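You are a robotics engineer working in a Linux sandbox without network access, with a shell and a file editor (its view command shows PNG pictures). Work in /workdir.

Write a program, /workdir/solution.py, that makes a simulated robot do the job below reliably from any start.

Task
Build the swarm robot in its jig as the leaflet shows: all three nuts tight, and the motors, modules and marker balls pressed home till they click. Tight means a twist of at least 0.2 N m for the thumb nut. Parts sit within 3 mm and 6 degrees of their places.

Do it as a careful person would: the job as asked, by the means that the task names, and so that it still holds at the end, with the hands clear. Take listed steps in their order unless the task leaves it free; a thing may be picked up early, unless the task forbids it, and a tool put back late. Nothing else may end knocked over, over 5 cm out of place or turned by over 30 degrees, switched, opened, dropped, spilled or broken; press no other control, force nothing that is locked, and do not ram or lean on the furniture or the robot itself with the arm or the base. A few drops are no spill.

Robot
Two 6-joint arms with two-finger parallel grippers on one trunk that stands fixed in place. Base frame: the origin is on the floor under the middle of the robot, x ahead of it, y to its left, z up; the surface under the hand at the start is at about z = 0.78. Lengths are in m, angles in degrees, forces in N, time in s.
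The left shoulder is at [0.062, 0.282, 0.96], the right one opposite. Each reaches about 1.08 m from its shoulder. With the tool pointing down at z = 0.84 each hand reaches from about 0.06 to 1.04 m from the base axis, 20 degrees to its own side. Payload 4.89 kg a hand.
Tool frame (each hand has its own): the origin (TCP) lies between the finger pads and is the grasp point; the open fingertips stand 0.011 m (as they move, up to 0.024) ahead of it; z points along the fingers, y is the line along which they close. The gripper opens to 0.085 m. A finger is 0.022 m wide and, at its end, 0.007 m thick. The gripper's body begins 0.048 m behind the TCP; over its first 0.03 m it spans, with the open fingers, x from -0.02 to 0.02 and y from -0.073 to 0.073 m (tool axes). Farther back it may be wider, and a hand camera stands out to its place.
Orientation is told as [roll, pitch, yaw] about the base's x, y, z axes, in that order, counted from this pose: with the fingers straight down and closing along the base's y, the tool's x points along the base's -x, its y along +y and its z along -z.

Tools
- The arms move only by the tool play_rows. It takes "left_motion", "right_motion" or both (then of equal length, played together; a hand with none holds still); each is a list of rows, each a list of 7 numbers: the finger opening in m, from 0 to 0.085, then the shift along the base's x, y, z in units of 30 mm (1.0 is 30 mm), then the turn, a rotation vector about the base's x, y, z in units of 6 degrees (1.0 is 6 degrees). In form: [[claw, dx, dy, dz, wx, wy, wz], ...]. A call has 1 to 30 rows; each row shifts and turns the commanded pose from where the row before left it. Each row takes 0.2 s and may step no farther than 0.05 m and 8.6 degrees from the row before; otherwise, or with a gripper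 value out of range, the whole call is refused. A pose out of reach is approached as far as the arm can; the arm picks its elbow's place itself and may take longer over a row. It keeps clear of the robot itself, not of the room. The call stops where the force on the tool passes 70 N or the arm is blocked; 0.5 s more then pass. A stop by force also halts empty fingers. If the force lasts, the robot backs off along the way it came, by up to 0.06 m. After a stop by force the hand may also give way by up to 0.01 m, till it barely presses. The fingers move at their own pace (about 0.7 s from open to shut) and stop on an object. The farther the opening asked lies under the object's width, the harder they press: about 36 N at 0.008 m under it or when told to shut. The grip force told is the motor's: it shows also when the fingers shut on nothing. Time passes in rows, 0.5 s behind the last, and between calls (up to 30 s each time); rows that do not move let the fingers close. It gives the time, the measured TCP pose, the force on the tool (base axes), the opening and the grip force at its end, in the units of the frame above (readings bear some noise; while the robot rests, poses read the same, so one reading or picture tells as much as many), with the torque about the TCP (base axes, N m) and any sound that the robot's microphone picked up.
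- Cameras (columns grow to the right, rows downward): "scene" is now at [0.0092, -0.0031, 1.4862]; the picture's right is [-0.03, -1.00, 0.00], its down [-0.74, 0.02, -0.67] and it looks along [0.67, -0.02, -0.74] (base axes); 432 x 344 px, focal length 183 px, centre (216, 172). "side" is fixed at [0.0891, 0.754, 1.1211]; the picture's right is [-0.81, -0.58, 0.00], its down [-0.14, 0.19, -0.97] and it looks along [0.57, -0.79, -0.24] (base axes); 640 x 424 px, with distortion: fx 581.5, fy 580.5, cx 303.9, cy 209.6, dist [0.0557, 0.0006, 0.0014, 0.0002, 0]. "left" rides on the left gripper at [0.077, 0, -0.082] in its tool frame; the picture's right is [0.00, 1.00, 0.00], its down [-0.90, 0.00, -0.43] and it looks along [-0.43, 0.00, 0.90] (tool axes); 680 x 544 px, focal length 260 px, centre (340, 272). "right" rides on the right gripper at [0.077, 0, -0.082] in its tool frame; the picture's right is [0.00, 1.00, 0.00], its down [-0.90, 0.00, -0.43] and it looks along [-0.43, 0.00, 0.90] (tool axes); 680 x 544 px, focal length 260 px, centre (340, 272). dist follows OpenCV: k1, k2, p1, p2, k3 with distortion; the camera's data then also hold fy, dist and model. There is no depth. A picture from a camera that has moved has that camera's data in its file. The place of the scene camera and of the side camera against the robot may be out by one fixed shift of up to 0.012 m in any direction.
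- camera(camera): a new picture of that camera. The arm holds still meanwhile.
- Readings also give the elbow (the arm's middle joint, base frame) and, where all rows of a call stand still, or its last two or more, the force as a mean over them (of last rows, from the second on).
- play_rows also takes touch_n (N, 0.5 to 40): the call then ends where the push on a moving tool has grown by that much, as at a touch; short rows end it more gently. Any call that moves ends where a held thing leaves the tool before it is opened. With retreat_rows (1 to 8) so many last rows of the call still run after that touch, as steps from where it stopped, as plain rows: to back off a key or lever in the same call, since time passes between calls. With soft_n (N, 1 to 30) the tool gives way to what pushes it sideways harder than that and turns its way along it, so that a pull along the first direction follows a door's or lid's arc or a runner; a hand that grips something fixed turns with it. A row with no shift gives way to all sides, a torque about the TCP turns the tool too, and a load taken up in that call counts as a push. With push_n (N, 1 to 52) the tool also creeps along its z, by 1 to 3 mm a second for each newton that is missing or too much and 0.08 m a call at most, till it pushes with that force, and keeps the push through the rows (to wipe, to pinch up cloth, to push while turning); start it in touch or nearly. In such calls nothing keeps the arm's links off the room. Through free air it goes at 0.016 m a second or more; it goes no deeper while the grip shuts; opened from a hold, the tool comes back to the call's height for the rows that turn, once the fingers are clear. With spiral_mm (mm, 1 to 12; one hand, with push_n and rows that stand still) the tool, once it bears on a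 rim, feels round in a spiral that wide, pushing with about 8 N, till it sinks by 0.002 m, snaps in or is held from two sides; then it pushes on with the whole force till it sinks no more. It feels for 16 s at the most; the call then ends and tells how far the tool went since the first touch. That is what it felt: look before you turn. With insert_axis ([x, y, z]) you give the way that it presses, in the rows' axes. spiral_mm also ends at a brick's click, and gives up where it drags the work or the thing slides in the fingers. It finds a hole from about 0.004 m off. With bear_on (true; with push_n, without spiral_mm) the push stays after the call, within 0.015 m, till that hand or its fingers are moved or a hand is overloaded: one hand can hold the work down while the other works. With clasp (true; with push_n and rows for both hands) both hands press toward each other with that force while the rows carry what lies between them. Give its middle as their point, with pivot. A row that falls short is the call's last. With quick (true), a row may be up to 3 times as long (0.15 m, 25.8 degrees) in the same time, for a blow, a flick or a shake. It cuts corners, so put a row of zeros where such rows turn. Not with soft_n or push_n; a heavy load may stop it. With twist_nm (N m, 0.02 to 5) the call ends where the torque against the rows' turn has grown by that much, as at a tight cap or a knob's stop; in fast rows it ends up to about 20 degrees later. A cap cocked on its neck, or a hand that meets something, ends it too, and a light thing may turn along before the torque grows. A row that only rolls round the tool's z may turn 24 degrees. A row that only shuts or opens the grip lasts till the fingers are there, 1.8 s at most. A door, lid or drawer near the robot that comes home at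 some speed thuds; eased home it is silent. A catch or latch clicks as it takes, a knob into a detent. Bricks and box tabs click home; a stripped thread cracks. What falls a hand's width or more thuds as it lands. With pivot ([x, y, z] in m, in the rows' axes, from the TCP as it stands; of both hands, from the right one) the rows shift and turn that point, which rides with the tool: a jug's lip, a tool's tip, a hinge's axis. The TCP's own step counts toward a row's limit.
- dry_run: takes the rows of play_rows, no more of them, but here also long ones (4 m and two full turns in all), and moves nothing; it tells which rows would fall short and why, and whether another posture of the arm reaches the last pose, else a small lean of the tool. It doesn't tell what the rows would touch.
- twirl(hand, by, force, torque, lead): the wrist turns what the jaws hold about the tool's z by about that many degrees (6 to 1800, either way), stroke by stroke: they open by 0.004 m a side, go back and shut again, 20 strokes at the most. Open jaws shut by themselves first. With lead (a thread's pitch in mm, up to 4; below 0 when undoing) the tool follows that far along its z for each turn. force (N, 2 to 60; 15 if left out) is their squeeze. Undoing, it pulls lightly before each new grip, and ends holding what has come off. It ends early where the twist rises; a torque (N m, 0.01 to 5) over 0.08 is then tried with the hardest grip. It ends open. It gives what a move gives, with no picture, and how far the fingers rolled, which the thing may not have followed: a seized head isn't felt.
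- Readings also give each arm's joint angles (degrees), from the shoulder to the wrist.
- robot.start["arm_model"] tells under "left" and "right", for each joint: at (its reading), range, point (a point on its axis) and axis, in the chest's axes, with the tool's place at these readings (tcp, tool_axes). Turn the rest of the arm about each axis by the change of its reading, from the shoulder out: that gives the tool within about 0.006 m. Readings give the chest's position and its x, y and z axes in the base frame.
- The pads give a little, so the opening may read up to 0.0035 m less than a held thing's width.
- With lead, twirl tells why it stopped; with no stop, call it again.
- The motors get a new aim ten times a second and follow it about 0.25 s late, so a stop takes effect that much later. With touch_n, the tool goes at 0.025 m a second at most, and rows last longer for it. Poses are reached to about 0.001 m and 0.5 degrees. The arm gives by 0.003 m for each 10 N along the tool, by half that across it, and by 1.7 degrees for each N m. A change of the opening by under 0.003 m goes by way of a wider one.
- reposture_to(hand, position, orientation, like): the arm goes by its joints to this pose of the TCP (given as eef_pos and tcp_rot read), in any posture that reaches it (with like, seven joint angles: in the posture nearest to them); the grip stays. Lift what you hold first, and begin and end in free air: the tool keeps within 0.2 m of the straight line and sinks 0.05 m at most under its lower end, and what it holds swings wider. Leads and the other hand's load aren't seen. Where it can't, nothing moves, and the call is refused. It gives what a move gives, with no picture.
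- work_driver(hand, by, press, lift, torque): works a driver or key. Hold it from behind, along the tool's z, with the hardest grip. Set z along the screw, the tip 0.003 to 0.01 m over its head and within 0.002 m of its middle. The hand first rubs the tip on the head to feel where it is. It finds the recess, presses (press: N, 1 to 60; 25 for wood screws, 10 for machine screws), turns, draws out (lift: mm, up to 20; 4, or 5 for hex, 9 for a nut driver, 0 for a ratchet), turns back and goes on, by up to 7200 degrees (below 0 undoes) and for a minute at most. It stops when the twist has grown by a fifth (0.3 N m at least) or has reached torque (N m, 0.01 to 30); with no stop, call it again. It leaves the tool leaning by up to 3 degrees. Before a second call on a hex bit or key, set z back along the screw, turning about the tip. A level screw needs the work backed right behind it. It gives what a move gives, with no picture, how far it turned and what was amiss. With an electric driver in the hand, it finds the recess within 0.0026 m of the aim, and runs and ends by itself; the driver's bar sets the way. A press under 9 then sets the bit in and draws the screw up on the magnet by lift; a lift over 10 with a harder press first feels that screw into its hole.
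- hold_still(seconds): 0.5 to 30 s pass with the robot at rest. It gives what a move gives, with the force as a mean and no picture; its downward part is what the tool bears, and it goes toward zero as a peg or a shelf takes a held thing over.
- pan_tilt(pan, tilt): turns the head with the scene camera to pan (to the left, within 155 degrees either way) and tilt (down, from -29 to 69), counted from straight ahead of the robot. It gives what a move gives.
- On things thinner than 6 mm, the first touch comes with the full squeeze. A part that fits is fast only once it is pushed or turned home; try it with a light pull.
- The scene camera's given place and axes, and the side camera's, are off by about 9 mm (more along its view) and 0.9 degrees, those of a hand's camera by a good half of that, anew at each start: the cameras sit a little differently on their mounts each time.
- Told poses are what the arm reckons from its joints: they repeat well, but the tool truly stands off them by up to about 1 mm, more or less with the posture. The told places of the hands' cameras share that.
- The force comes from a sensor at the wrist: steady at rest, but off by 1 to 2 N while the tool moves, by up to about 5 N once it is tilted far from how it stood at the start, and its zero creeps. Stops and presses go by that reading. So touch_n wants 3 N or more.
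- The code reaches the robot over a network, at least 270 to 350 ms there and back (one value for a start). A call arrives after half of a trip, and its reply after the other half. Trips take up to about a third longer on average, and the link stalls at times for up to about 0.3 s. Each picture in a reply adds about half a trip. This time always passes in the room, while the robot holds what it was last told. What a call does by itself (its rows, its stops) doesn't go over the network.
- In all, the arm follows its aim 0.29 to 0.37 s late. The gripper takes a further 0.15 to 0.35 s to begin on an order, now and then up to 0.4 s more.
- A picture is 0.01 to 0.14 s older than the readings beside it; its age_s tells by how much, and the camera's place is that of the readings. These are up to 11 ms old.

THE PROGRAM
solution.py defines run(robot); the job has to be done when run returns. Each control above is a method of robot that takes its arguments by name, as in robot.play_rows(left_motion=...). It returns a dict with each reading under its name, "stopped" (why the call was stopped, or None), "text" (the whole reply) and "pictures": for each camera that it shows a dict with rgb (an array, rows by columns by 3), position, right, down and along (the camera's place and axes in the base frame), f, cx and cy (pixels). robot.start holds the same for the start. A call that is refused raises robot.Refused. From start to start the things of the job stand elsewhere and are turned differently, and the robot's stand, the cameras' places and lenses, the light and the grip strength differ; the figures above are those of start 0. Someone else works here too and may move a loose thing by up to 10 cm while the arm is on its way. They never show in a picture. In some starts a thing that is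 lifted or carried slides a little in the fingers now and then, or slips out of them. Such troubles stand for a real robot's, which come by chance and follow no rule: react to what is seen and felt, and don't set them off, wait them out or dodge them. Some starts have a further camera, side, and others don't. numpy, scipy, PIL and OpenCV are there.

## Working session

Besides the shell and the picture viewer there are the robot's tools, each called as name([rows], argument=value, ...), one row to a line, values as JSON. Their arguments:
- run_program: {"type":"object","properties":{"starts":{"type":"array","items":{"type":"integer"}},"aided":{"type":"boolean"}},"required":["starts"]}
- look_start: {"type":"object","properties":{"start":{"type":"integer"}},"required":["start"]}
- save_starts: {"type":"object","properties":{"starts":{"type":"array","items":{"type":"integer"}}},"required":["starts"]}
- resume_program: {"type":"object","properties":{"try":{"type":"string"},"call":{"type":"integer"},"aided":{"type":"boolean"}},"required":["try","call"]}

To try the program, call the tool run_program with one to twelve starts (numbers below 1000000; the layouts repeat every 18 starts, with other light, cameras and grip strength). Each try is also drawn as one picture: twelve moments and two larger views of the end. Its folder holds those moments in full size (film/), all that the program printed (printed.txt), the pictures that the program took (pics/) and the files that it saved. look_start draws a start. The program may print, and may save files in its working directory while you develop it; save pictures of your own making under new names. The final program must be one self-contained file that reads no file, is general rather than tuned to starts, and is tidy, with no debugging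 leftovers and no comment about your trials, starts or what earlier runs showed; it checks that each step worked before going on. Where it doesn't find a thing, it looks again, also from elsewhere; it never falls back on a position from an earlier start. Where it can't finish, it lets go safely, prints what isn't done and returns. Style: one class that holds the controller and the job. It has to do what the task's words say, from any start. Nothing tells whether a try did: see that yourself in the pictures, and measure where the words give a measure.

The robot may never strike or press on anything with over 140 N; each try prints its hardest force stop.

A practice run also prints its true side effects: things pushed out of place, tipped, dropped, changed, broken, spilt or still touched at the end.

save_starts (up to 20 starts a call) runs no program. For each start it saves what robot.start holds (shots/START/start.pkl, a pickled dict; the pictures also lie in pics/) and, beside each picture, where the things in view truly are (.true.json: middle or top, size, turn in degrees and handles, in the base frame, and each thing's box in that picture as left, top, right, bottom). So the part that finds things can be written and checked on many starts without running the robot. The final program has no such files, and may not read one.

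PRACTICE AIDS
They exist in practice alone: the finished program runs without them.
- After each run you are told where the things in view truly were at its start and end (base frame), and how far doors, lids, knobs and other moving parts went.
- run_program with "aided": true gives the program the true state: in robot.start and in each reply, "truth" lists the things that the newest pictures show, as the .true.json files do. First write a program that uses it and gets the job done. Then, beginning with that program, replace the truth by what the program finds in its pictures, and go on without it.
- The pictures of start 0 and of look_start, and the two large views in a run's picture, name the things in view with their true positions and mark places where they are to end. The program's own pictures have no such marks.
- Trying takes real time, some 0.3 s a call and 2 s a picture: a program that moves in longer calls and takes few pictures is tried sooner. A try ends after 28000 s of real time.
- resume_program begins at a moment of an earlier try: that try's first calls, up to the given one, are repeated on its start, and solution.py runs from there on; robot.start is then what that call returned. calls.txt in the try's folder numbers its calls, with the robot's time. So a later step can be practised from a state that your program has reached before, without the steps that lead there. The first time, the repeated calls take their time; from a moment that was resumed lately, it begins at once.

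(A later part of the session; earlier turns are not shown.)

View /workdir/pics/m.png

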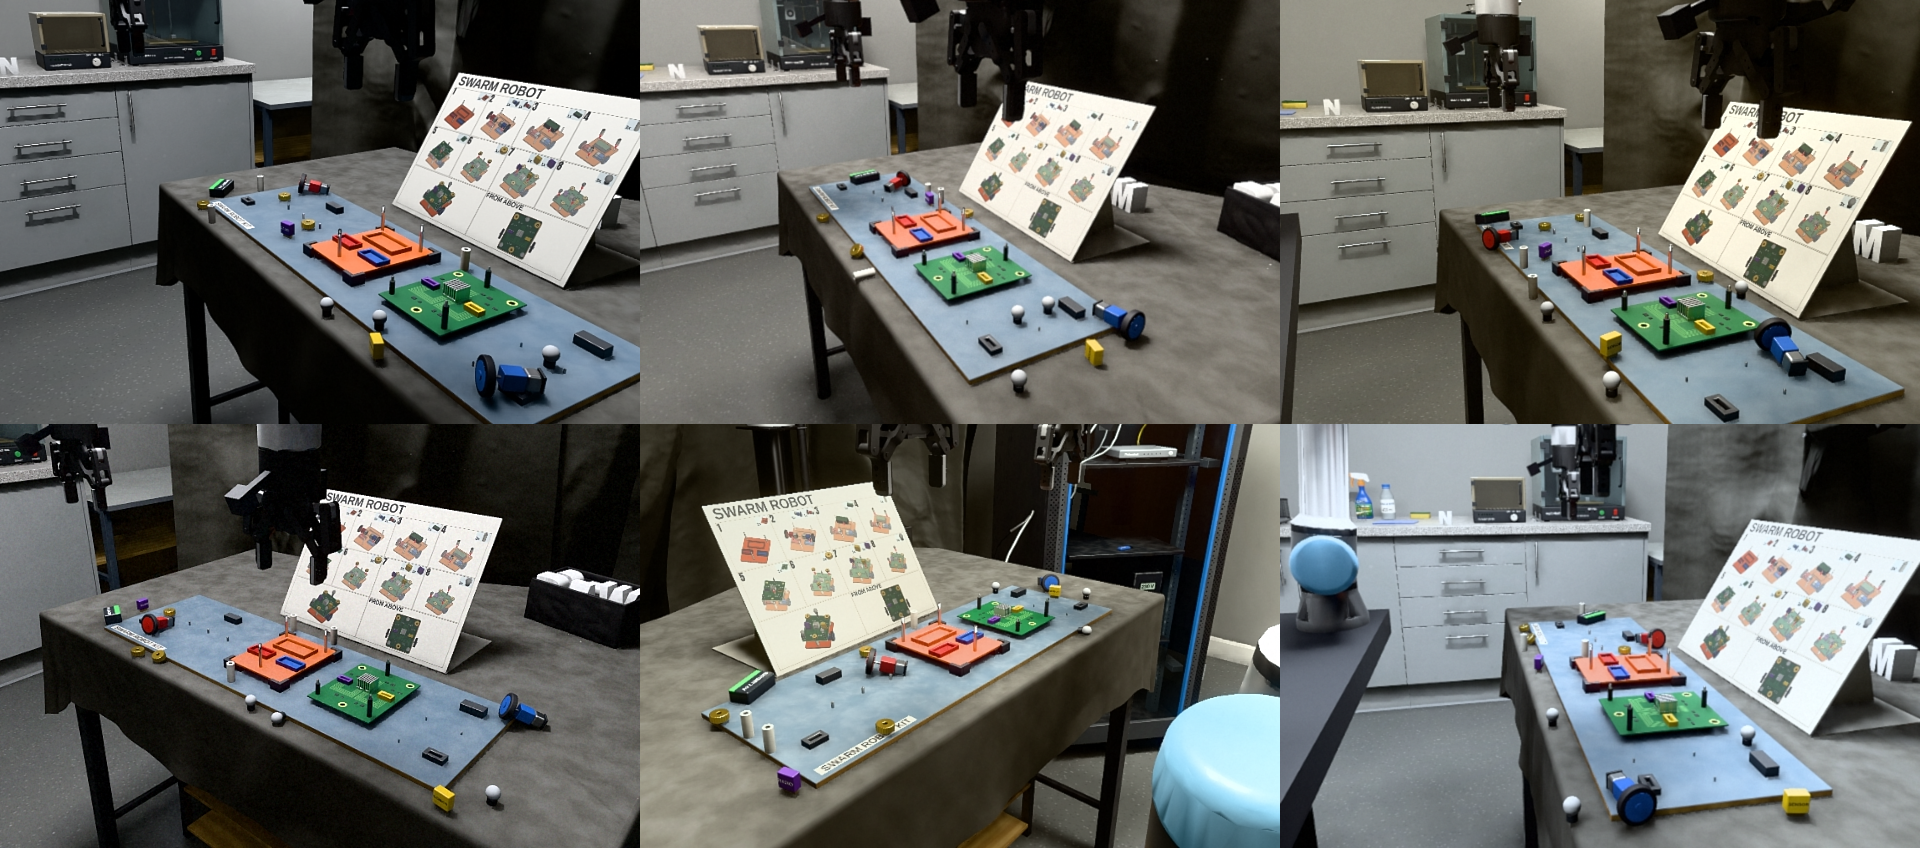

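```bash
cd /workdir; mkdir -p dev; cat > dev/base.py <<'E'
import numpy as np, time, pickle, os, sys
from scipy.spatial.transform import Rotation as Rot
R0 = np.diag([-1.0, 1.0, -1.0])
def rpy(r=0,p=0,y=0):
    return Rot.from_euler('xyz',[r,p,y],degrees=True).as_matrix()@R0
CAM = np.array([0.077,0,-0.082]); ALONG=np.array([-0.43,0,0.9028])
class B:
    def __init__(s, robot):
        s.r=robot; s.last=robot.start
        s.p={};s.R={};s.g={}
        for h in ('left','right'):
            s.sync(h); s.g[h]=min(0.085,max(0,s.last[h+'_grip_width']))
            if s.last[h+'_finger_force']>3: s.g[h]=max(0,s.g[h]-0.008)
        s.n=0
    def sync(s,h):
        s.p[h]=np.array(s.last[h+'_eef_pos']); s.R[h]=rpy(*s.last[h+'_tcp_rot'])
    def rows(s,h,p=None,R=None,g=None,v=0.04,w=8,n=1):
        p=s.p[h] if p is None else np.array(p,float); R=s.R[h] if R is None else R; g=s.g[h] if g is None else g
        d=p-s.p[h]; rv=np.degrees(Rot.from_matrix(R@s.R[h].T).as_rotvec())
        n=max(n,int(np.ceil(np.linalg.norm(d)/v)),int(np.ceil(np.linalg.norm(rv)/w)))
        s.p[h]=p;s.R[h]=R;s.g[h]=g
        return [[float(g)]+list(map(float,d/n/0.03))+list(map(float,rv/n/6))]*n
    def play(s,h,rows,**k):
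        for i in range(0,len(rows),30):
            s.last=s.r.play_rows(**{h+'_motion':rows[i:i+30]},**k)
            if s.last['stopped']: 
                print('STOP',s.last['stopped']); s.sync(h); break
        if any(x in k for x in ('push_n','soft_n')): s.sync(h)
        return s.last
    def go(s,h,p=None,R=None,g=None,v=0.04,w=8,n=1,**k):
        return s.play(h,s.rows(h,p,R,g,v,w,n),**k)
    def show(s,h,tag=''):
        L=s.last
        print(tag,'t',L['t'],'cmd',np.round(s.p[h],4),'pos',L[h+'_eef_pos'],L[h+'_tcp_rot'],'F',L[h+'_force'],'T',L[h+'_torque'],'g',L[h+'_grip_width'],L[h+'_finger_force'],{k:v for k,v in L.items() if 'sound' in k}, L['stopped'])
    def pic(s,c,tag=None):
        r=s.r.camera(camera=c); s.last=r
        s.n+=1
        pickle.dump(r,open('p_%03d_%s.pkl'%(s.n,tag or c),'wb'))
        return r['pictures'][c]
    def lookat(s,h,t,d,R,off=0,g=0.085):
        a=Rot.from_euler('y',off,degrees=True).apply(ALONG)
        return s.go(h,np.array(t)-R@(a*d)-R@CAM,R,g)
E
cat > dev/e1.py <<'E'
def run(robot):
    print(os.getcwd(), os.path.exists('/workdir/dev/base.py'), os.cpu_count())
    b=B(robot)
    print(robot.start.get('truth'))
    r=b.go('right',[0.6,-0.1,1.05]); print(r['text']); print(list(r), list(r['pictures']))
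    for y in (0.06,-0.02,-0.1):
        for z,x in ((0.97,0.97),(0.87,0.92)):
            b.lookat('right',[x,y,z],0.2,rpy(0,-40,0),off=10); b.show('right'); b.pic('right')
    print(b.last['text'])
    b.go('right',[0.6,-0.1,1.05],rpy())
    for t in ([0.68,-0.02,0.81],[0.68,-0.205,0.81]):
        b.lookat('right',t,0.18,rpy(0,0,0),off=20); b.show('right'); b.pic('right')
        b.lookat('right',t,0.2,rpy(0,-30,0),off=5); b.show('right'); b.pic('right')
E
cat dev/base.py dev/e1.py > solution.py
```

```text
(no output)
```

run_program(starts=[0], aided=true)

```text
start 0: the program ran to its end; ended at 32 s after 22 calls; force stops 0; side effects: none; picture: runs/002_start0/film.png
truly, at the start (base frame, m): battery pack middle [0.685, 0.324, 0.8], turned -166.0 degrees; spacer middle [0.833, 0.124, 0.787], turned -90.0 degrees; spacer middle [0.788, 0.052, 0.807], turned -62.0 degrees; spacer middle [0.802, 0.261, 0.807], turned -138.0 degrees; circuit board middle [0.68, -0.205, 0.82], turned -90.0 degrees; gear motor middle [0.541, 0.307, 0.801], turned -165.0 degrees; gear motor middle [0.565, -0.392, 0.806], turned 110.0 degrees; thumb nut middle [0.526, 0.108, 0.787], turned -78.0 degrees; thumb nut middle [0.52, -0.046, 0.787], turned -125.0 degrees; thumb nut middle [0.646, 0.418, 0.787], turned 120.0 degrees; radio module middle [0.54, 0.178, 0.794], turned 73.0 degrees; sensor module middle [0.779, -0.438, 0.794], turned -168.0 degrees; marker ball middle [0.642, -0.357, 0.802], turned 110.0 degrees; marker ball middle [0.666, -0.434, 0.789], turned 175.0 degrees; marker ball middle [0.789, -0.095, 0.802], turned 114.0 degrees; robot chassis middle [0.68, -0.02, 0.823], turned -90.0 degrees
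truly, at the end (base frame, m): battery pack middle [0.685, 0.324, 0.8], turned -166.0 degrees; spacer middle [0.833, 0.124, 0.787], turned -90.0 degrees; spacer middle [0.788, 0.052, 0.807], turned -62.0 degrees; spacer middle [0.802, 0.261, 0.807], turned -138.0 degrees; circuit board middle [0.68, -0.205, 0.82], turned -90.0 degrees; gear motor middle [0.541, 0.307, 0.801], turned -165.0 degrees; gear motor middle [0.565, -0.392, 0.806], turned 110.0 degrees; thumb nut middle [0.526, 0.108, 0.787], turned -78.0 degrees; thumb nut middle [0.52, -0.046, 0.787], turned -125.0 degrees; thumb nut middle [0.646, 0.418, 0.787], turned 120.0 degrees; radio module middle [0.54, 0.178, 0.794], turned 73.0 degrees; sensor module middle [0.779, -0.438, 0.794], turned -168.0 degrees; marker ball middle [0.642, -0.357, 0.802], turned 110.0 degrees; marker ball middle [0.666, -0.434, 0.789], turned 175.0 degrees; marker ball middle [0.789, -0.095, 0.802], turned 114.0 degrees; robot chassis middle [0.68, -0.02, 0.823], turned -90.0 degrees
t_joint angles: [-0.8, 2.3, 0.0, 96.0, 98.3, 89.9, -0.8]
left_elbow: [0.0769, 0.4132, 1.3851]
right_eef_pos: [0.5999, -0.1009, 1.0509]
right_tcp_rot: [0.0, 0.0, -0.1]
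right_force: [0.1, 0.5, 0.9]
right_torque: [-0.08, 0.03, 0.01]
right_grip_width: 0.0853
right_finger_force: 0.0
right_joint angles: [18.3, 17.4, 0.0, 83.3, 100.7, 90.0, 18.3]
right_elbow: [0.1789, -0.373, 1.3651]
right joints allow a turn about the tool's z of: [150.0, -190.0]
chest position: [-0.0001, 0.0, 0.9599]
chest axes: [[1.0, 0.0, 0.0], [0.0, 1.0, 0.0], [0.0, 0.0, 1.0]]
head pan, tilt: [-1.9, 48.2]
['stopped', 'text', 't', 'left_eef_pos', 'left_tcp_rot', 'left_force', 'left_torque', 'left_grip_width', 'left_finger_force', 'left_joint angles', 'left_elbow', 'right_eef_pos', 'right_tcp_rot', 'right_force', 'right_torque', 'right_grip_width', 'right_finger_force', 'right_joint angles', 'right_elbow', "right joints allow a turn about the tool's z of", 'chest position', 'chest axes', 'head pan, tilt', 'truth', 'pictures'] []
 t 5.3 cmd [0.9169 0.06   1.07  ] pos [0.9171, 0.0593, 1.0694] [0.1, -39.9, -0.3] F [-0.4, 0.6, -0.5] T [-0.08, -0.13, -0.1] g 0.0853 0.1 {} None
 t 8.3 cmd [0.8669 0.06   0.97  ] pos [0.8672, 0.0602, 0.9703] [0.2, -40.0, -0.4] F [-0.5, 0.0, -0.7] T [-0.03, -0.17, -0.04] g 0.0853 0.1 {} None
 t 10.7 cmd [ 0.9169 -0.02    1.07  ] pos [0.9167, -0.0191, 1.07] [0.2, -39.9, -0.3] F [-0.2, 0.2, -1.1] T [-0.05, -0.17, -0.06] g 0.0853 0.1 {} None
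 t 12.8 cmd [ 0.8669 -0.02    0.97  ] pos [0.8668, -0.0199, 0.9697] [0.2, -40.2, -0.4] F [-0.2, 0.7, -1.0] T [-0.11, -0.14, -0.1] g 0.0853 0.1 {} None
 t 15.2 cmd [ 0.9169 -0.1     1.07  ] pos [0.917, -0.0991, 1.0704] [0.2, -40.0, -0.4] F [0.1, 0.6, -1.1] T [-0.09, -0.13, -0.1] g 0.0853 0.1 {} None
 t 17.3 cmd [ 0.8669 -0.1     0.97  ] pos [0.8664, -0.0999, 0.9705] [0.2, -40.2, -0.4] F [0.2, 0.1, -0.8] T [-0.03, -0.09, -0.05] g 0.0853 0.1 {} None
taken
 t 22.4 cmd [ 0.7398 -0.02    0.9072] pos [0.7401, -0.0199, 0.9071] [-0.2, 0.1, 0.0] F [0.3, 0.2, -0.1] T [-0.03, 0.04, 0.0] g 0.0853 0.0 {} None
 t 24.8 cmd [ 0.6334 -0.02    0.9048] pos [0.6334, -0.0202, 0.9051] [0.3, -29.9, -0.1] F [0.2, 0.8, -0.4] T [-0.11, -0.04, -0.09] g 0.0853 0.0 {} None
 t 28.4 cmd [ 0.7398 -0.205   0.9072] pos [0.739, -0.2038, 0.9074] [0.2, -0.1, 0.2] F [0.0, 0.5, 0.6] T [-0.07, -0.01, 0.0] g 0.0853 0.1 {} None
 t 30.9 cmd [ 0.6334 -0.205   0.9048] pos [0.6329, -0.2041, 0.9051] [0.1, -29.9, -0.2] F [0.4, 0.2, -0.6] T [-0.04, -0.03, -0.04] g 0.0853 0.1 {} None
```

```bash
cd /workdir; ls -R runs/002_start0; head -c 600 runs/002_start0/printed.txt; cat runs/002_start0/calls.txt | cut -c1-200
cat > dev/mont.py <<'E'
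import sys,glob
from PIL import Image
def mont(files,out,cols=3,scale=1.0,rot=False):
    ims=[Image.open(f).convert('RGB') if isinstance(f,str) else Image.fromarray(f) for f in files]
    if rot: ims=[i.rotate(180) for i in ims]
    ims=[i.resize((int(i.width*scale),int(i.height*scale)),Image.LANCZOS) for i in ims]
    w=max(i.width for i in ims);h=max(i.height for i in ims)
    cols=min(cols,len(ims))
    W=Image.new('RGB',(w*cols,h*((len(ims)+cols-1)//cols)))
    for k,i in enumerate(ims): W.paste(i,((k%cols)*w,(k//cols)*h))
    W.save(out)
if __name__=='__main__':
    a=sys.argv[1:]
    mont(a[4:],a[0],int(a[1]),float(a[2]),int(a[3]))
E
```

```text
runs/002_start0:
calls.txt
film
film.png
p_001_right.pkl
p_002_right.pkl
p_003_right.pkl
p_004_right.pkl
p_005_right.pkl
p_006_right.pkl
p_007_right.pkl
p_008_right.pkl
p_009_right.pkl
p_010_right.pkl
pics
printed.txt
solution.py

runs/002_start0/film:
00_0s.png
01_5s.png
02_5s.png
03_11s.png
04_11s.png
05_17s.png
06_17s.png
07_22s.png
08_22s.png
09_28s.png
10_28s.png
11_32s.png

runs/002_start0/pics:
000_left.json
000_left.png
000_right.json
000_right.png
000_scene.json
000_scene.png
000_side.json
000_side.png
004_right.json
004_right.png
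006_right.json
006_right.png
009_right.json
009_right.png
011_right.json
011_right.png
013_right.json
013_right.png
016_right.json
016_right.png
020_right.json
020_right.png
022_right.json
022_right.png
025_right.json
025_right.png
027_right.json
027_right.png
/workdir/runs/002_start0 True 2
[{'name': 'battery pack', 'centre': [0.685, 0.324, 0.8], 'size': [0.072, 0.034, 0.022], 'yaw': -166.0, 'tilt': 0, 'foot_top_z': [0.789, 0.811]}, {'name': 'spacer', 'centre': [0.833, 0.124, 0.787], 'size': [0.014, 0.013, 0.036], 'yaw': -90.0, 'tilt': 90, 'foot_top_z': [0.777, 0.796]}, {'name': 'spacer', 'centre': [0.788, 0.052, 0.807], 'size': [0.014, 0.013, 0.036], 'yaw': -62.0, 'tilt': 0, 'foot_top_z': [0.789, 0.825]}, {'name': 'spacer', 'centre': [0.802, 0.261, 0.807], 'size': [0.014, 0.013, 0.036], 'yaw': -138.0, 'tilt': 0, 'foot_top_z': [0.789, 0.825]}, {'na1 2.3 s play_rows
2 5.3 s play_rows
3 5.6 s camera
4 8.3 s play_rows
5 8.7 s camera
6 10.7 s play_rows
7 11.1 s camera
8 12.8 s play_rows
9 13.2 s camera
10 15.2 s play_rows
11 15.6 s camera
12 17.3 s play_rows
13 17.7 s camera
14 20.2 s play_rows
15 22.4 s play_rows
16 22.8 s camera
17 24.8 s play_rows
18 25.1 s camera
19 28.4 s play_rows
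20 28.7 s camera
21 30.9 s play_rows
22 31.3 s camera
```

```bash
cd /workdir; P=runs/002_start0/pics; python3 dev/mont.py pics/m.png 3 1 1 $P/004_right.png $P/009_right.png $P/013_right.png $P/006_right.png $P/011_right.png $P/016_right.png;  python3 dev/mont.py pics/m2.png 2 1.4 1 $P/02*_right.png
```

```text
(no output)
```

View /workdir/pics/m.png

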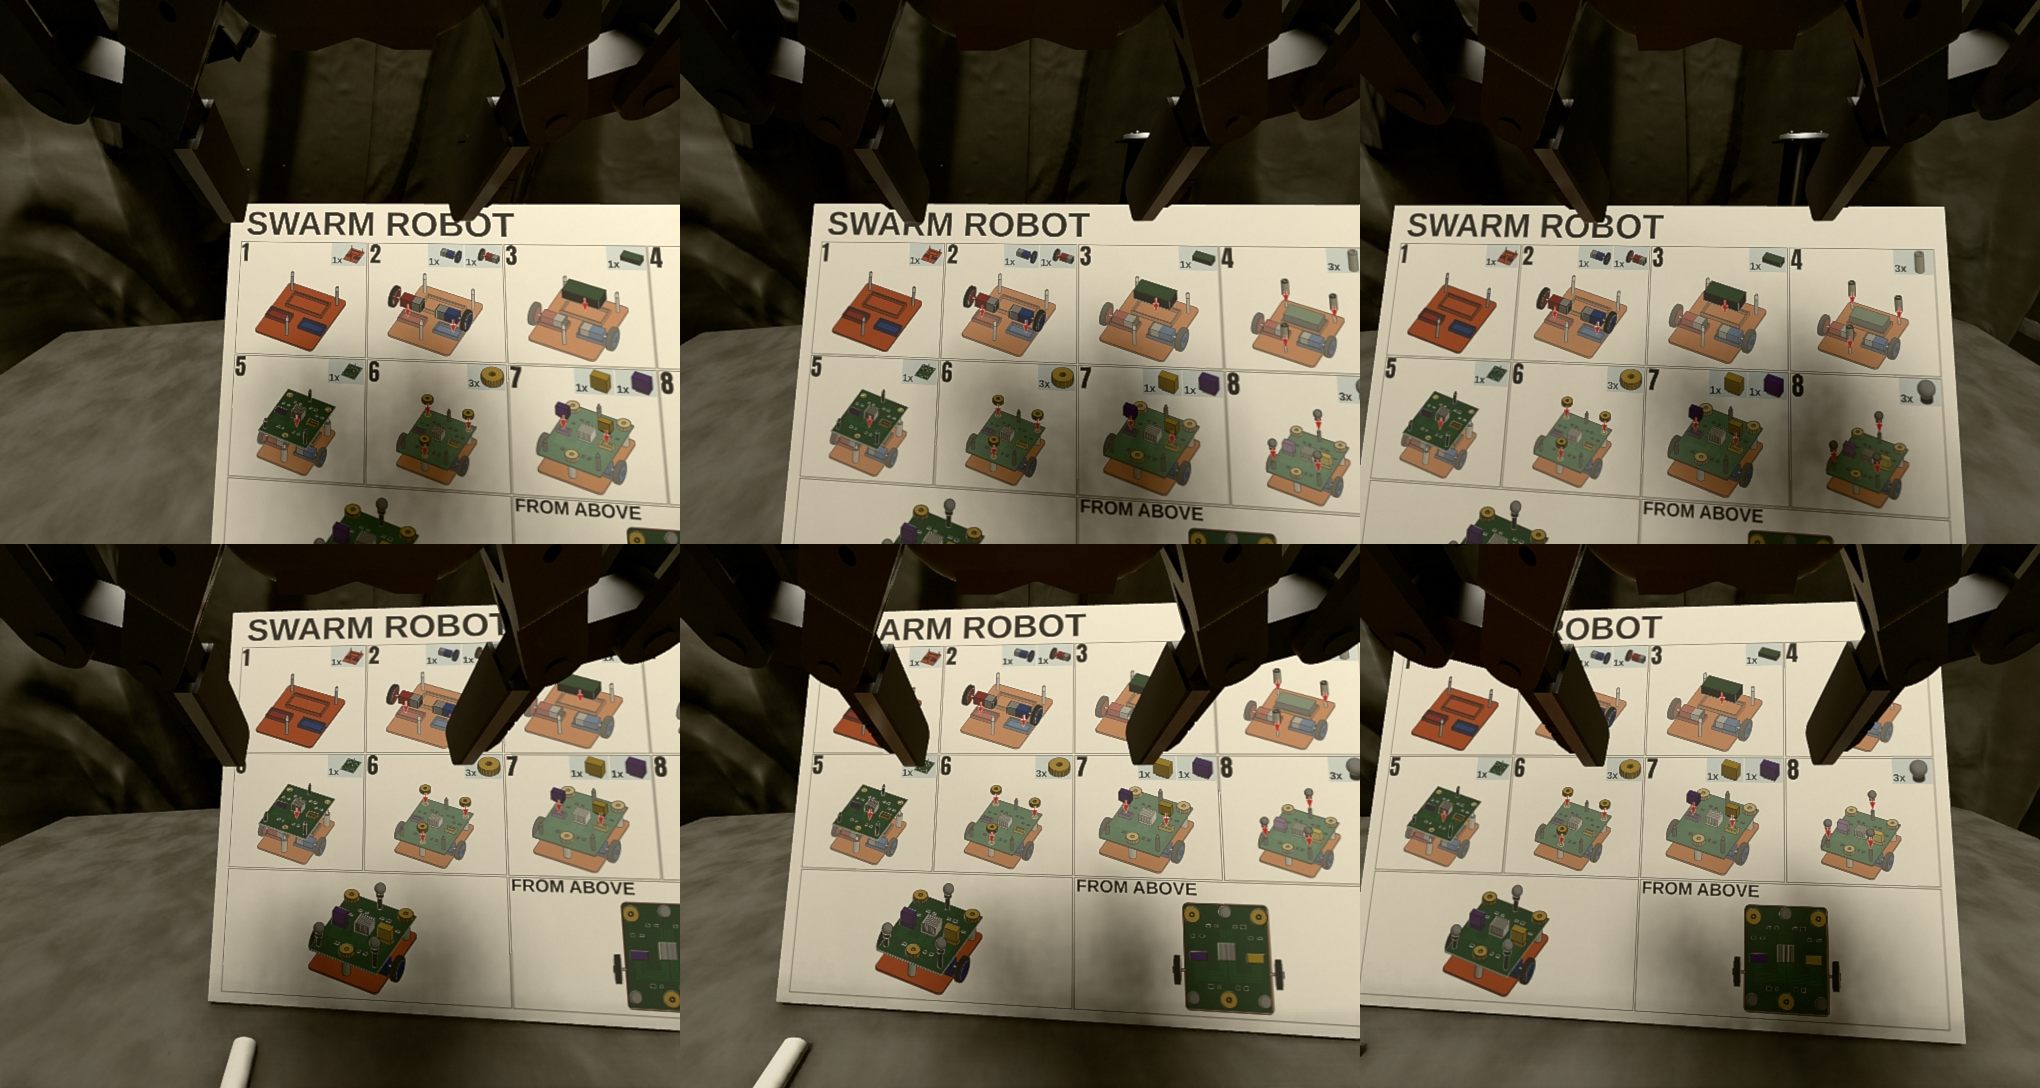

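View /workdir/pics/m2.png

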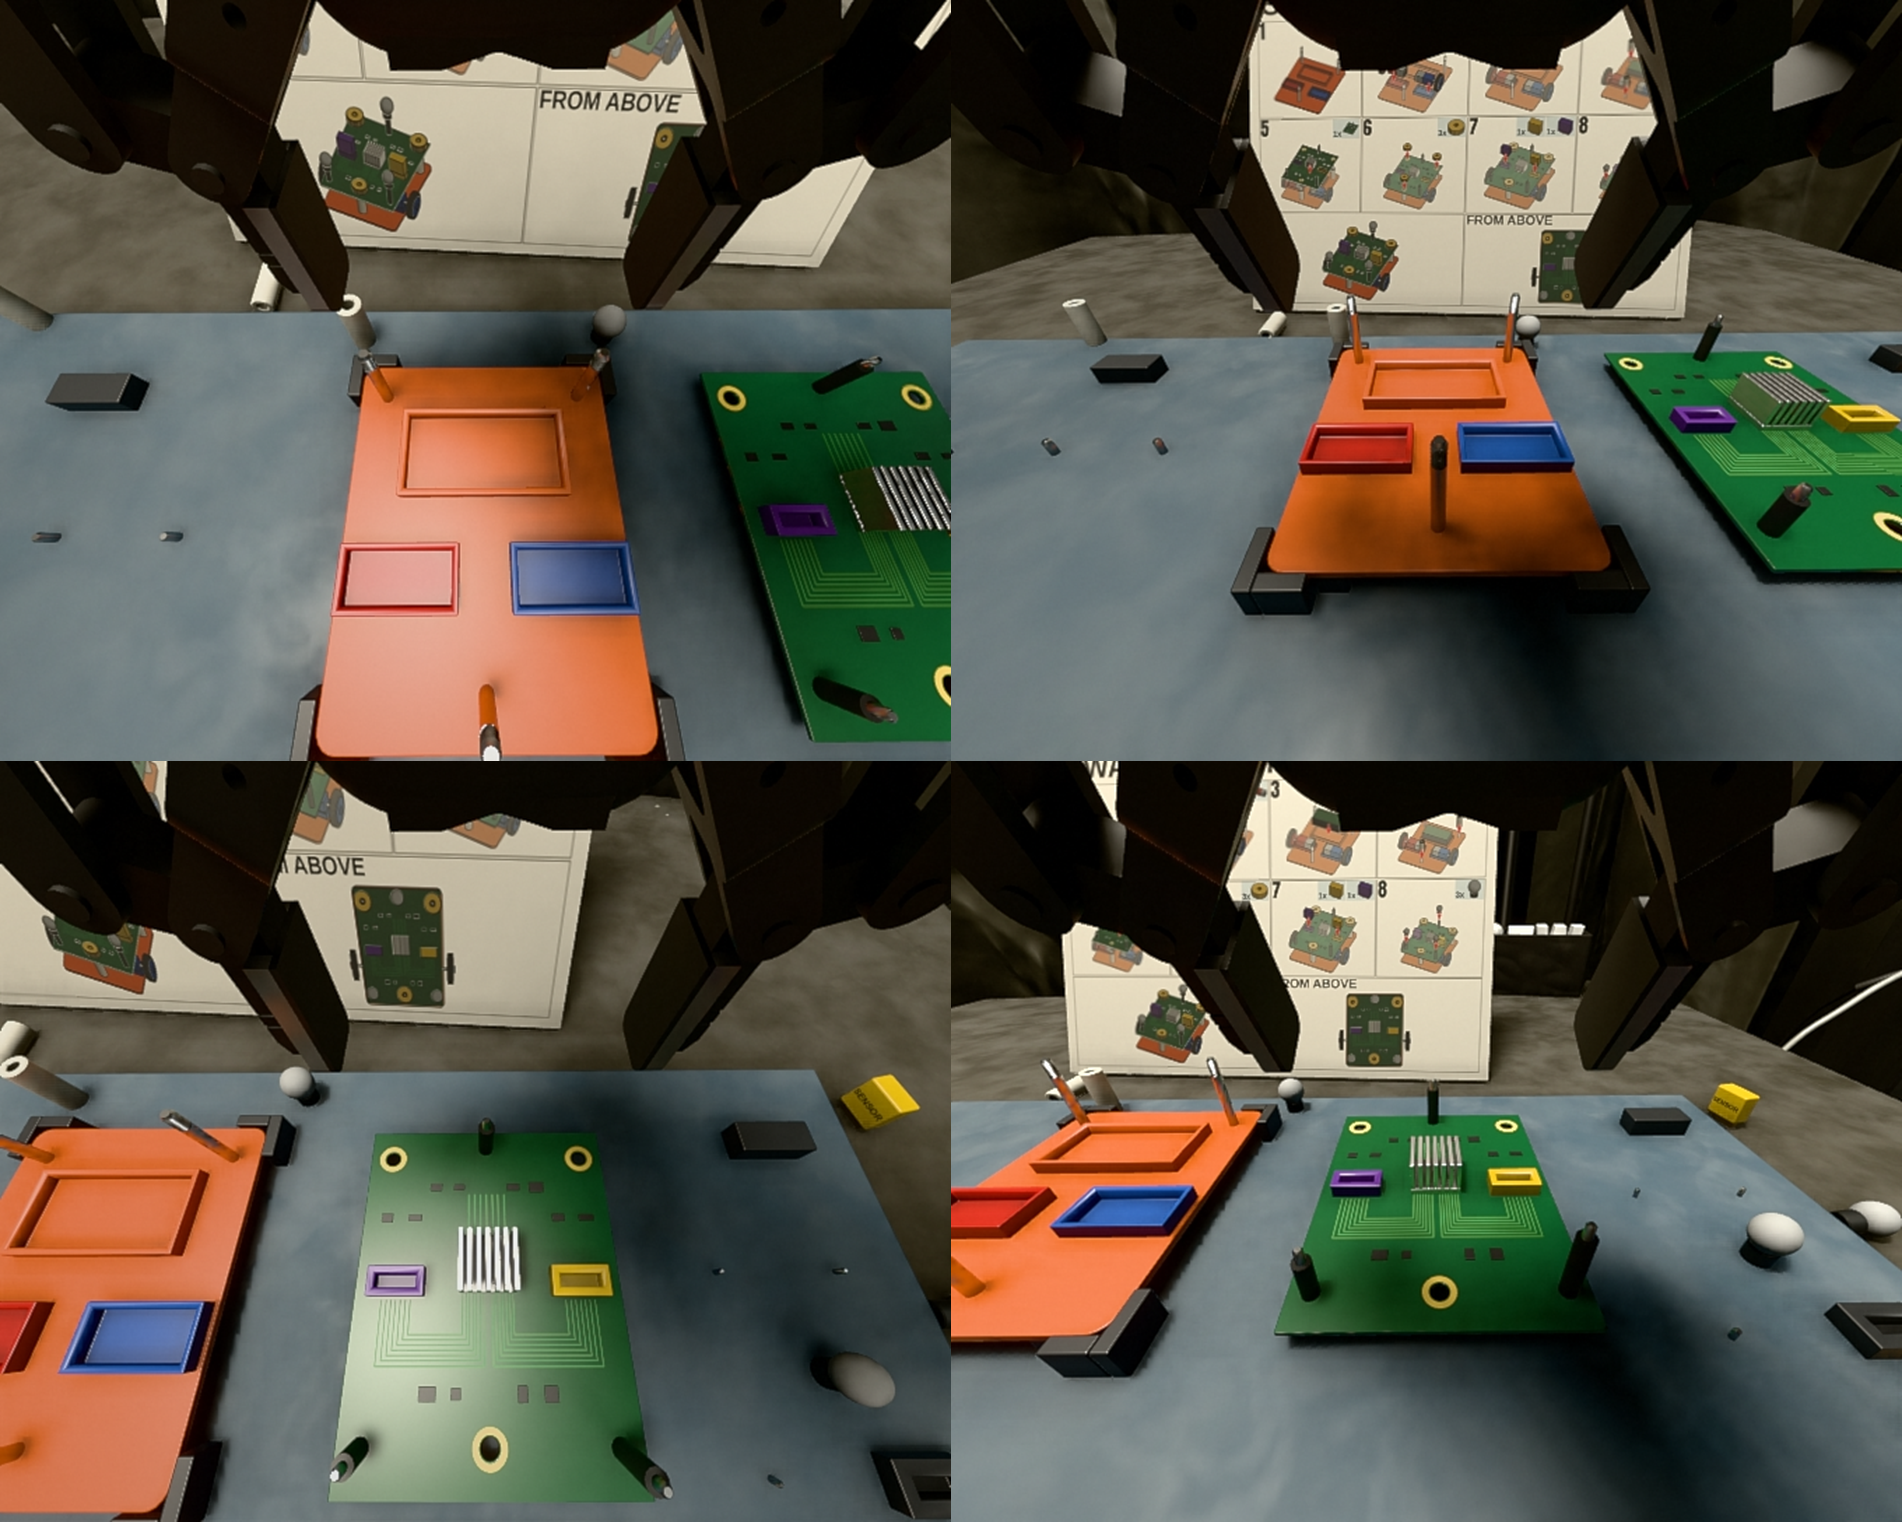

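View /workdir/runs/002_start0/film.png

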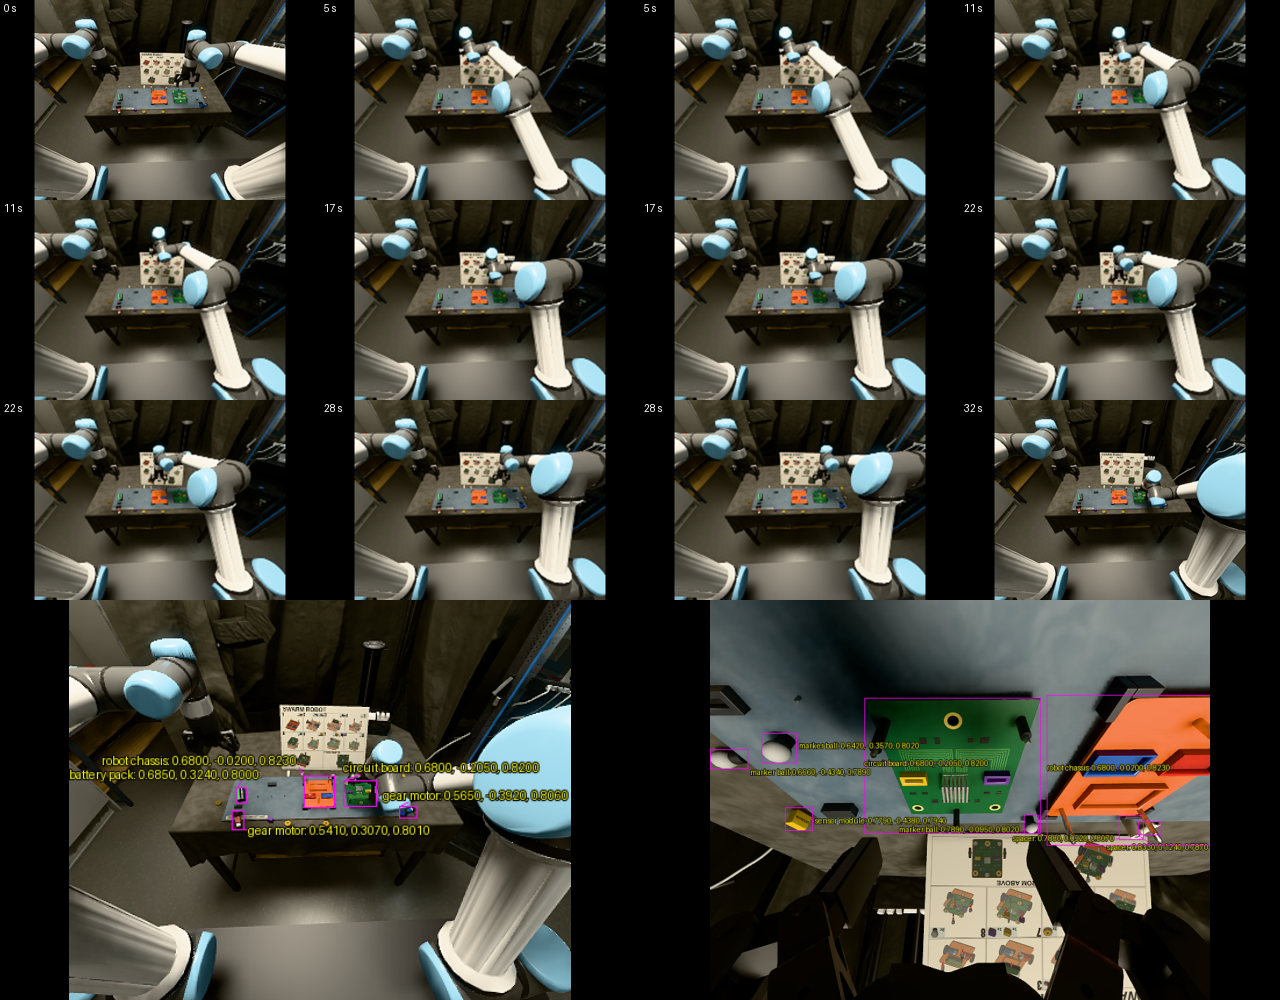

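```bash
cd /workdir; cat > dev/e2.py <<'E'
def run(robot):
    t0=time.time(); print('begin',t0)
    b=B(robot)
    T=robot.start['truth']
    ch=[t for t in T if t['name']=='robot chassis'][0]['centre']
    park={'left':[0.45,0.55,1.05],'right':[0.45,-0.55,1.05]}
    for h in ('right','left'):
        o='left' if h=='right' else 'right'
        b.go(o,park[o],rpy())
        for yaw,pit,dy in ((0,0,-0.185),(90,0,-0.185),(-90,0,-0.185),(-140,20,-0.185),(0,-25,-0.185),(0,25,0),(90,-15,0),(-90,-15,0)):
            b.lookat(h,[ch[0],ch[1]+dy,0.805],0.2,rpy(0,pit,yaw),off=15); b.pic(h,'cal_'+h)
        print('cal',time.time()-t0,b.last['t'])
        seen=set()
        for t in T:
            c=t['centre']
            if t['name'] in('robot chassis','circuit board'): continue
            if (c[1]>ch[1])!=(h=='left'): continue
            key=(t['name'],t['tilt']>10)
            if key in seen or c[0]>ch[0]+0.14: continue
            seen.add(key)
            for yaw in (-130,-45,45,130):
                R=rpy(0,-20,yaw)
                if yaw==-130: b.go(h,[c[0],c[1],0.92],R)
                b.lookat(h,c,0.125,R,off=8); b.pic(h,t['name'].replace(' ','')+str(t['tilt'])+'_'+h)
            b.go(h,b.p[h]+[0,0,0.08])
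        b.go(h,[0.55,b.p[h][1],1.0],rpy())
    print('end',time.time()-t0,b.last['t'])
E
cat dev/base.py dev/e2.py > solution.py
```

```text
(no output)
```

run_program(starts=[0,2], aided=true)

```text
start 0: the program crashed; ended at 37 s after 17 calls; force stops 0; side effects: none; picture: runs/003_start0/film.png
truly, at the start (base frame, m): battery pack middle [0.685, 0.324, 0.8], turned -166.0 degrees; spacer middle [0.833, 0.124, 0.787], turned -90.0 degrees; spacer middle [0.788, 0.052, 0.807], turned -62.0 degrees; spacer middle [0.802, 0.261, 0.807], turned -138.0 degrees; circuit board middle [0.68, -0.205, 0.82], turned -90.0 degrees; gear motor middle [0.541, 0.307, 0.801], turned -165.0 degrees; gear motor middle [0.565, -0.392, 0.806], turned 110.0 degrees; thumb nut middle [0.526, 0.108, 0.787], turned -78.0 degrees; thumb nut middle [0.52, -0.046, 0.787], turned -125.0 degrees; thumb nut middle [0.646, 0.418, 0.787], turned 120.0 degrees; radio module middle [0.54, 0.178, 0.794], turned 73.0 degrees; sensor module middle [0.779, -0.438, 0.794], turned -168.0 degrees; marker ball middle [0.642, -0.357, 0.802], turned 110.0 degrees; marker ball middle [0.666, -0.434, 0.789], turned 175.0 degrees; marker ball middle [0.789, -0.095, 0.802], turned 114.0 degrees; robot chassis middle [0.68, -0.02, 0.823], turned -90.0 degrees
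truly, at the end (base frame, m): battery pack middle [0.685, 0.324, 0.8], turned -166.0 degrees; spacer middle [0.833, 0.124, 0.787], turned -90.0 degrees; spacer middle [0.788, 0.052, 0.807], turned -62.0 degrees; spacer middle [0.802, 0.261, 0.807], turned -138.0 degrees; circuit board middle [0.68, -0.205, 0.82], turned -90.0 degrees; gear motor middle [0.541, 0.307, 0.801], turned -165.0 degrees; gear motor middle [0.565, -0.392, 0.806], turned 110.0 degrees; thumb nut middle [0.526, 0.108, 0.787], turned -78.0 degrees; thumb nut middle [0.52, -0.046, 0.787], turned -125.0 degrees; thumb nut middle [0.646, 0.418, 0.787], turned 120.0 degrees; radio module middle [0.54, 0.178, 0.794], turned 73.0 degrees; sensor module middle [0.779, -0.438, 0.794], turned -168.0 degrees; marker ball middle [0.642, -0.357, 0.802], turned 110.0 degrees; marker ball middle [0.666, -0.434, 0.789], turned 175.0 degrees; marker ball middle [0.789, -0.095, 0.802], turned 114.0 degrees; robot chassis middle [0.68, -0.02, 0.823], turned -90.0 degrees
begin 1798035272.4055655
Traceback (most recent call last):
  File "solution.py", line 54, in run
    print('cal',time.time()-t0,b.last['t'])
                               ~~~~~~^^^^^
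KeyError: 't'

start 2: the program crashed; ended at 38 s after 17 calls; force stops 0; side effects: none; picture: runs/003_start2/film.png
truly, at the start (base frame, m): battery pack middle [0.689, 0.449, 0.8], turned -170.0 degrees; spacer middle [0.79, 0.217, 0.807], turned 177.0 degrees; spacer middle [0.525, -0.01, 0.787], turned 90.0 degrees; spacer middle [0.778, 0.26, 0.807], turned 13.0 degrees; circuit board middle [0.68, -0.105, 0.82], turned -90.0 degrees; gear motor middle [0.736, 0.354, 0.805], turned -159.0 degrees; gear motor middle [0.789, -0.316, 0.801], turned -83.0 degrees; thumb nut middle [0.541, 0.071, 0.791], turned 96.0 degrees; thumb nut middle [0.528, 0.262, 0.787], turned 146.0 degrees; thumb nut middle [0.802, 0.118, 0.796], turned -152.0 degrees; radio module middle [0.762, 0.219, 0.803], turned 87.0 degrees; sensor module middle [0.716, -0.35, 0.792], turned 10.0 degrees; marker ball middle [0.67, -0.25, 0.802], turned -151.0 degrees; marker ball middle [0.599, -0.353, 0.793], turned -1.0 degrees; marker ball middle [0.723, -0.251, 0.802], turned 56.0 degrees; robot chassis middle [0.68, 0.08, 0.823], turned -90.0 degrees
truly, at the end (base frame, m): battery pack middle [0.689, 0.449, 0.8], turned -170.0 degrees; spacer middle [0.79, 0.217, 0.807], turned 177.0 degrees; spacer middle [0.525, -0.01, 0.787], turned 90.0 degrees; spacer middle [0.778, 0.26, 0.807], turned 13.0 degrees; circuit board middle [0.68, -0.105, 0.82], turned -90.0 degrees; gear motor middle [0.736, 0.354, 0.805], turned -159.0 degrees; gear motor middle [0.789, -0.316, 0.801], turned -83.0 degrees; thumb nut middle [0.541, 0.071, 0.791], turned 96.0 degrees; thumb nut middle [0.528, 0.262, 0.787], turned 146.0 degrees; thumb nut middle [0.802, 0.118,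 0.796], turned -152.0 degrees; radio module middle [0.762, 0.219, 0.803], turned 87.0 degrees; sensor module middle [0.716, -0.35, 0.792], turned 10.0 degrees; marker ball middle [0.67, -0.25, 0.802], turned -151.0 degrees; marker ball middle [0.599, -0.353, 0.793], turned -1.0 degrees; marker ball middle [0.723, -0.251, 0.802], turned 56.0 degrees; robot chassis middle [0.68, 0.08, 0.823], turned -90.0 degrees
begin 1798035270.1019788
Traceback (most recent call last):
  File "solution.py", line 54, in run
    print('cal',time.time()-t0,b.last['t'])
                               ~~~~~~^^^^^
KeyError: 't'
```

```bash
cd /workdir; ls runs/*/ | grep pkl | tr '\n' ' '
```

```text
p_001_right.pkl p_002_right.pkl p_003_right.pkl p_004_right.pkl p_005_right.pkl p_006_right.pkl p_007_right.pkl p_008_right.pkl p_009_right.pkl p_010_right.pkl p_001_cal_right.pkl p_002_cal_right.pkl p_003_cal_right.pkl p_004_cal_right.pkl p_005_cal_right.pkl p_006_cal_right.pkl p_007_cal_right.pkl p_008_cal_right.pkl p_001_cal_right.pkl p_002_cal_right.pkl p_003_cal_right.pkl p_004_cal_right.pkl p_005_cal_right.pkl p_006_cal_right.pkl p_007_cal_right.pkl p_008_cal_right.pkl 
```

```bash
cd /workdir; python3 - <<'E'
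import re
s=open('dev/base.py').read()
s=s.replace("r=s.r.camera(camera=c); s.last=r","r=dict(s.r.camera(camera=c)); r['last']={k:v for k,v in s.last.items() if k not in ('pictures','text','truth')}; s.truth=r.get('truth')")
open('dev/base.py','w').write(s)
import pickle
r=pickle.load(open('runs/003_start0/p_001_cal_right.pkl','rb'))
print({k:(v if k not in('pictures','truth') else 0) for k,v in r.items()}, {k:v for k,v in r['pictures']['right'].items() if k!='rgb'})
E
cat dev/base.py dev/e2.py > solution.py
```

```text
{'stopped': None, 'text': 'taken', 'taken': '', 'truth': 0, 'pictures': 0} {'position': array([ 0.6444, -0.2053,  1.001 ]), 'right': array([ 1.1e-03,  1.0e+00, -3.0e-04]), 'down': array([ 9.029e-01, -8.000e-04,  4.299e-01]), 'along': array([ 4.299e-01, -7.000e-04, -9.029e-01]), 'f': 259.9, 'cx': 340.0, 'cy': 272.0, 'age_s': 0.099}
```

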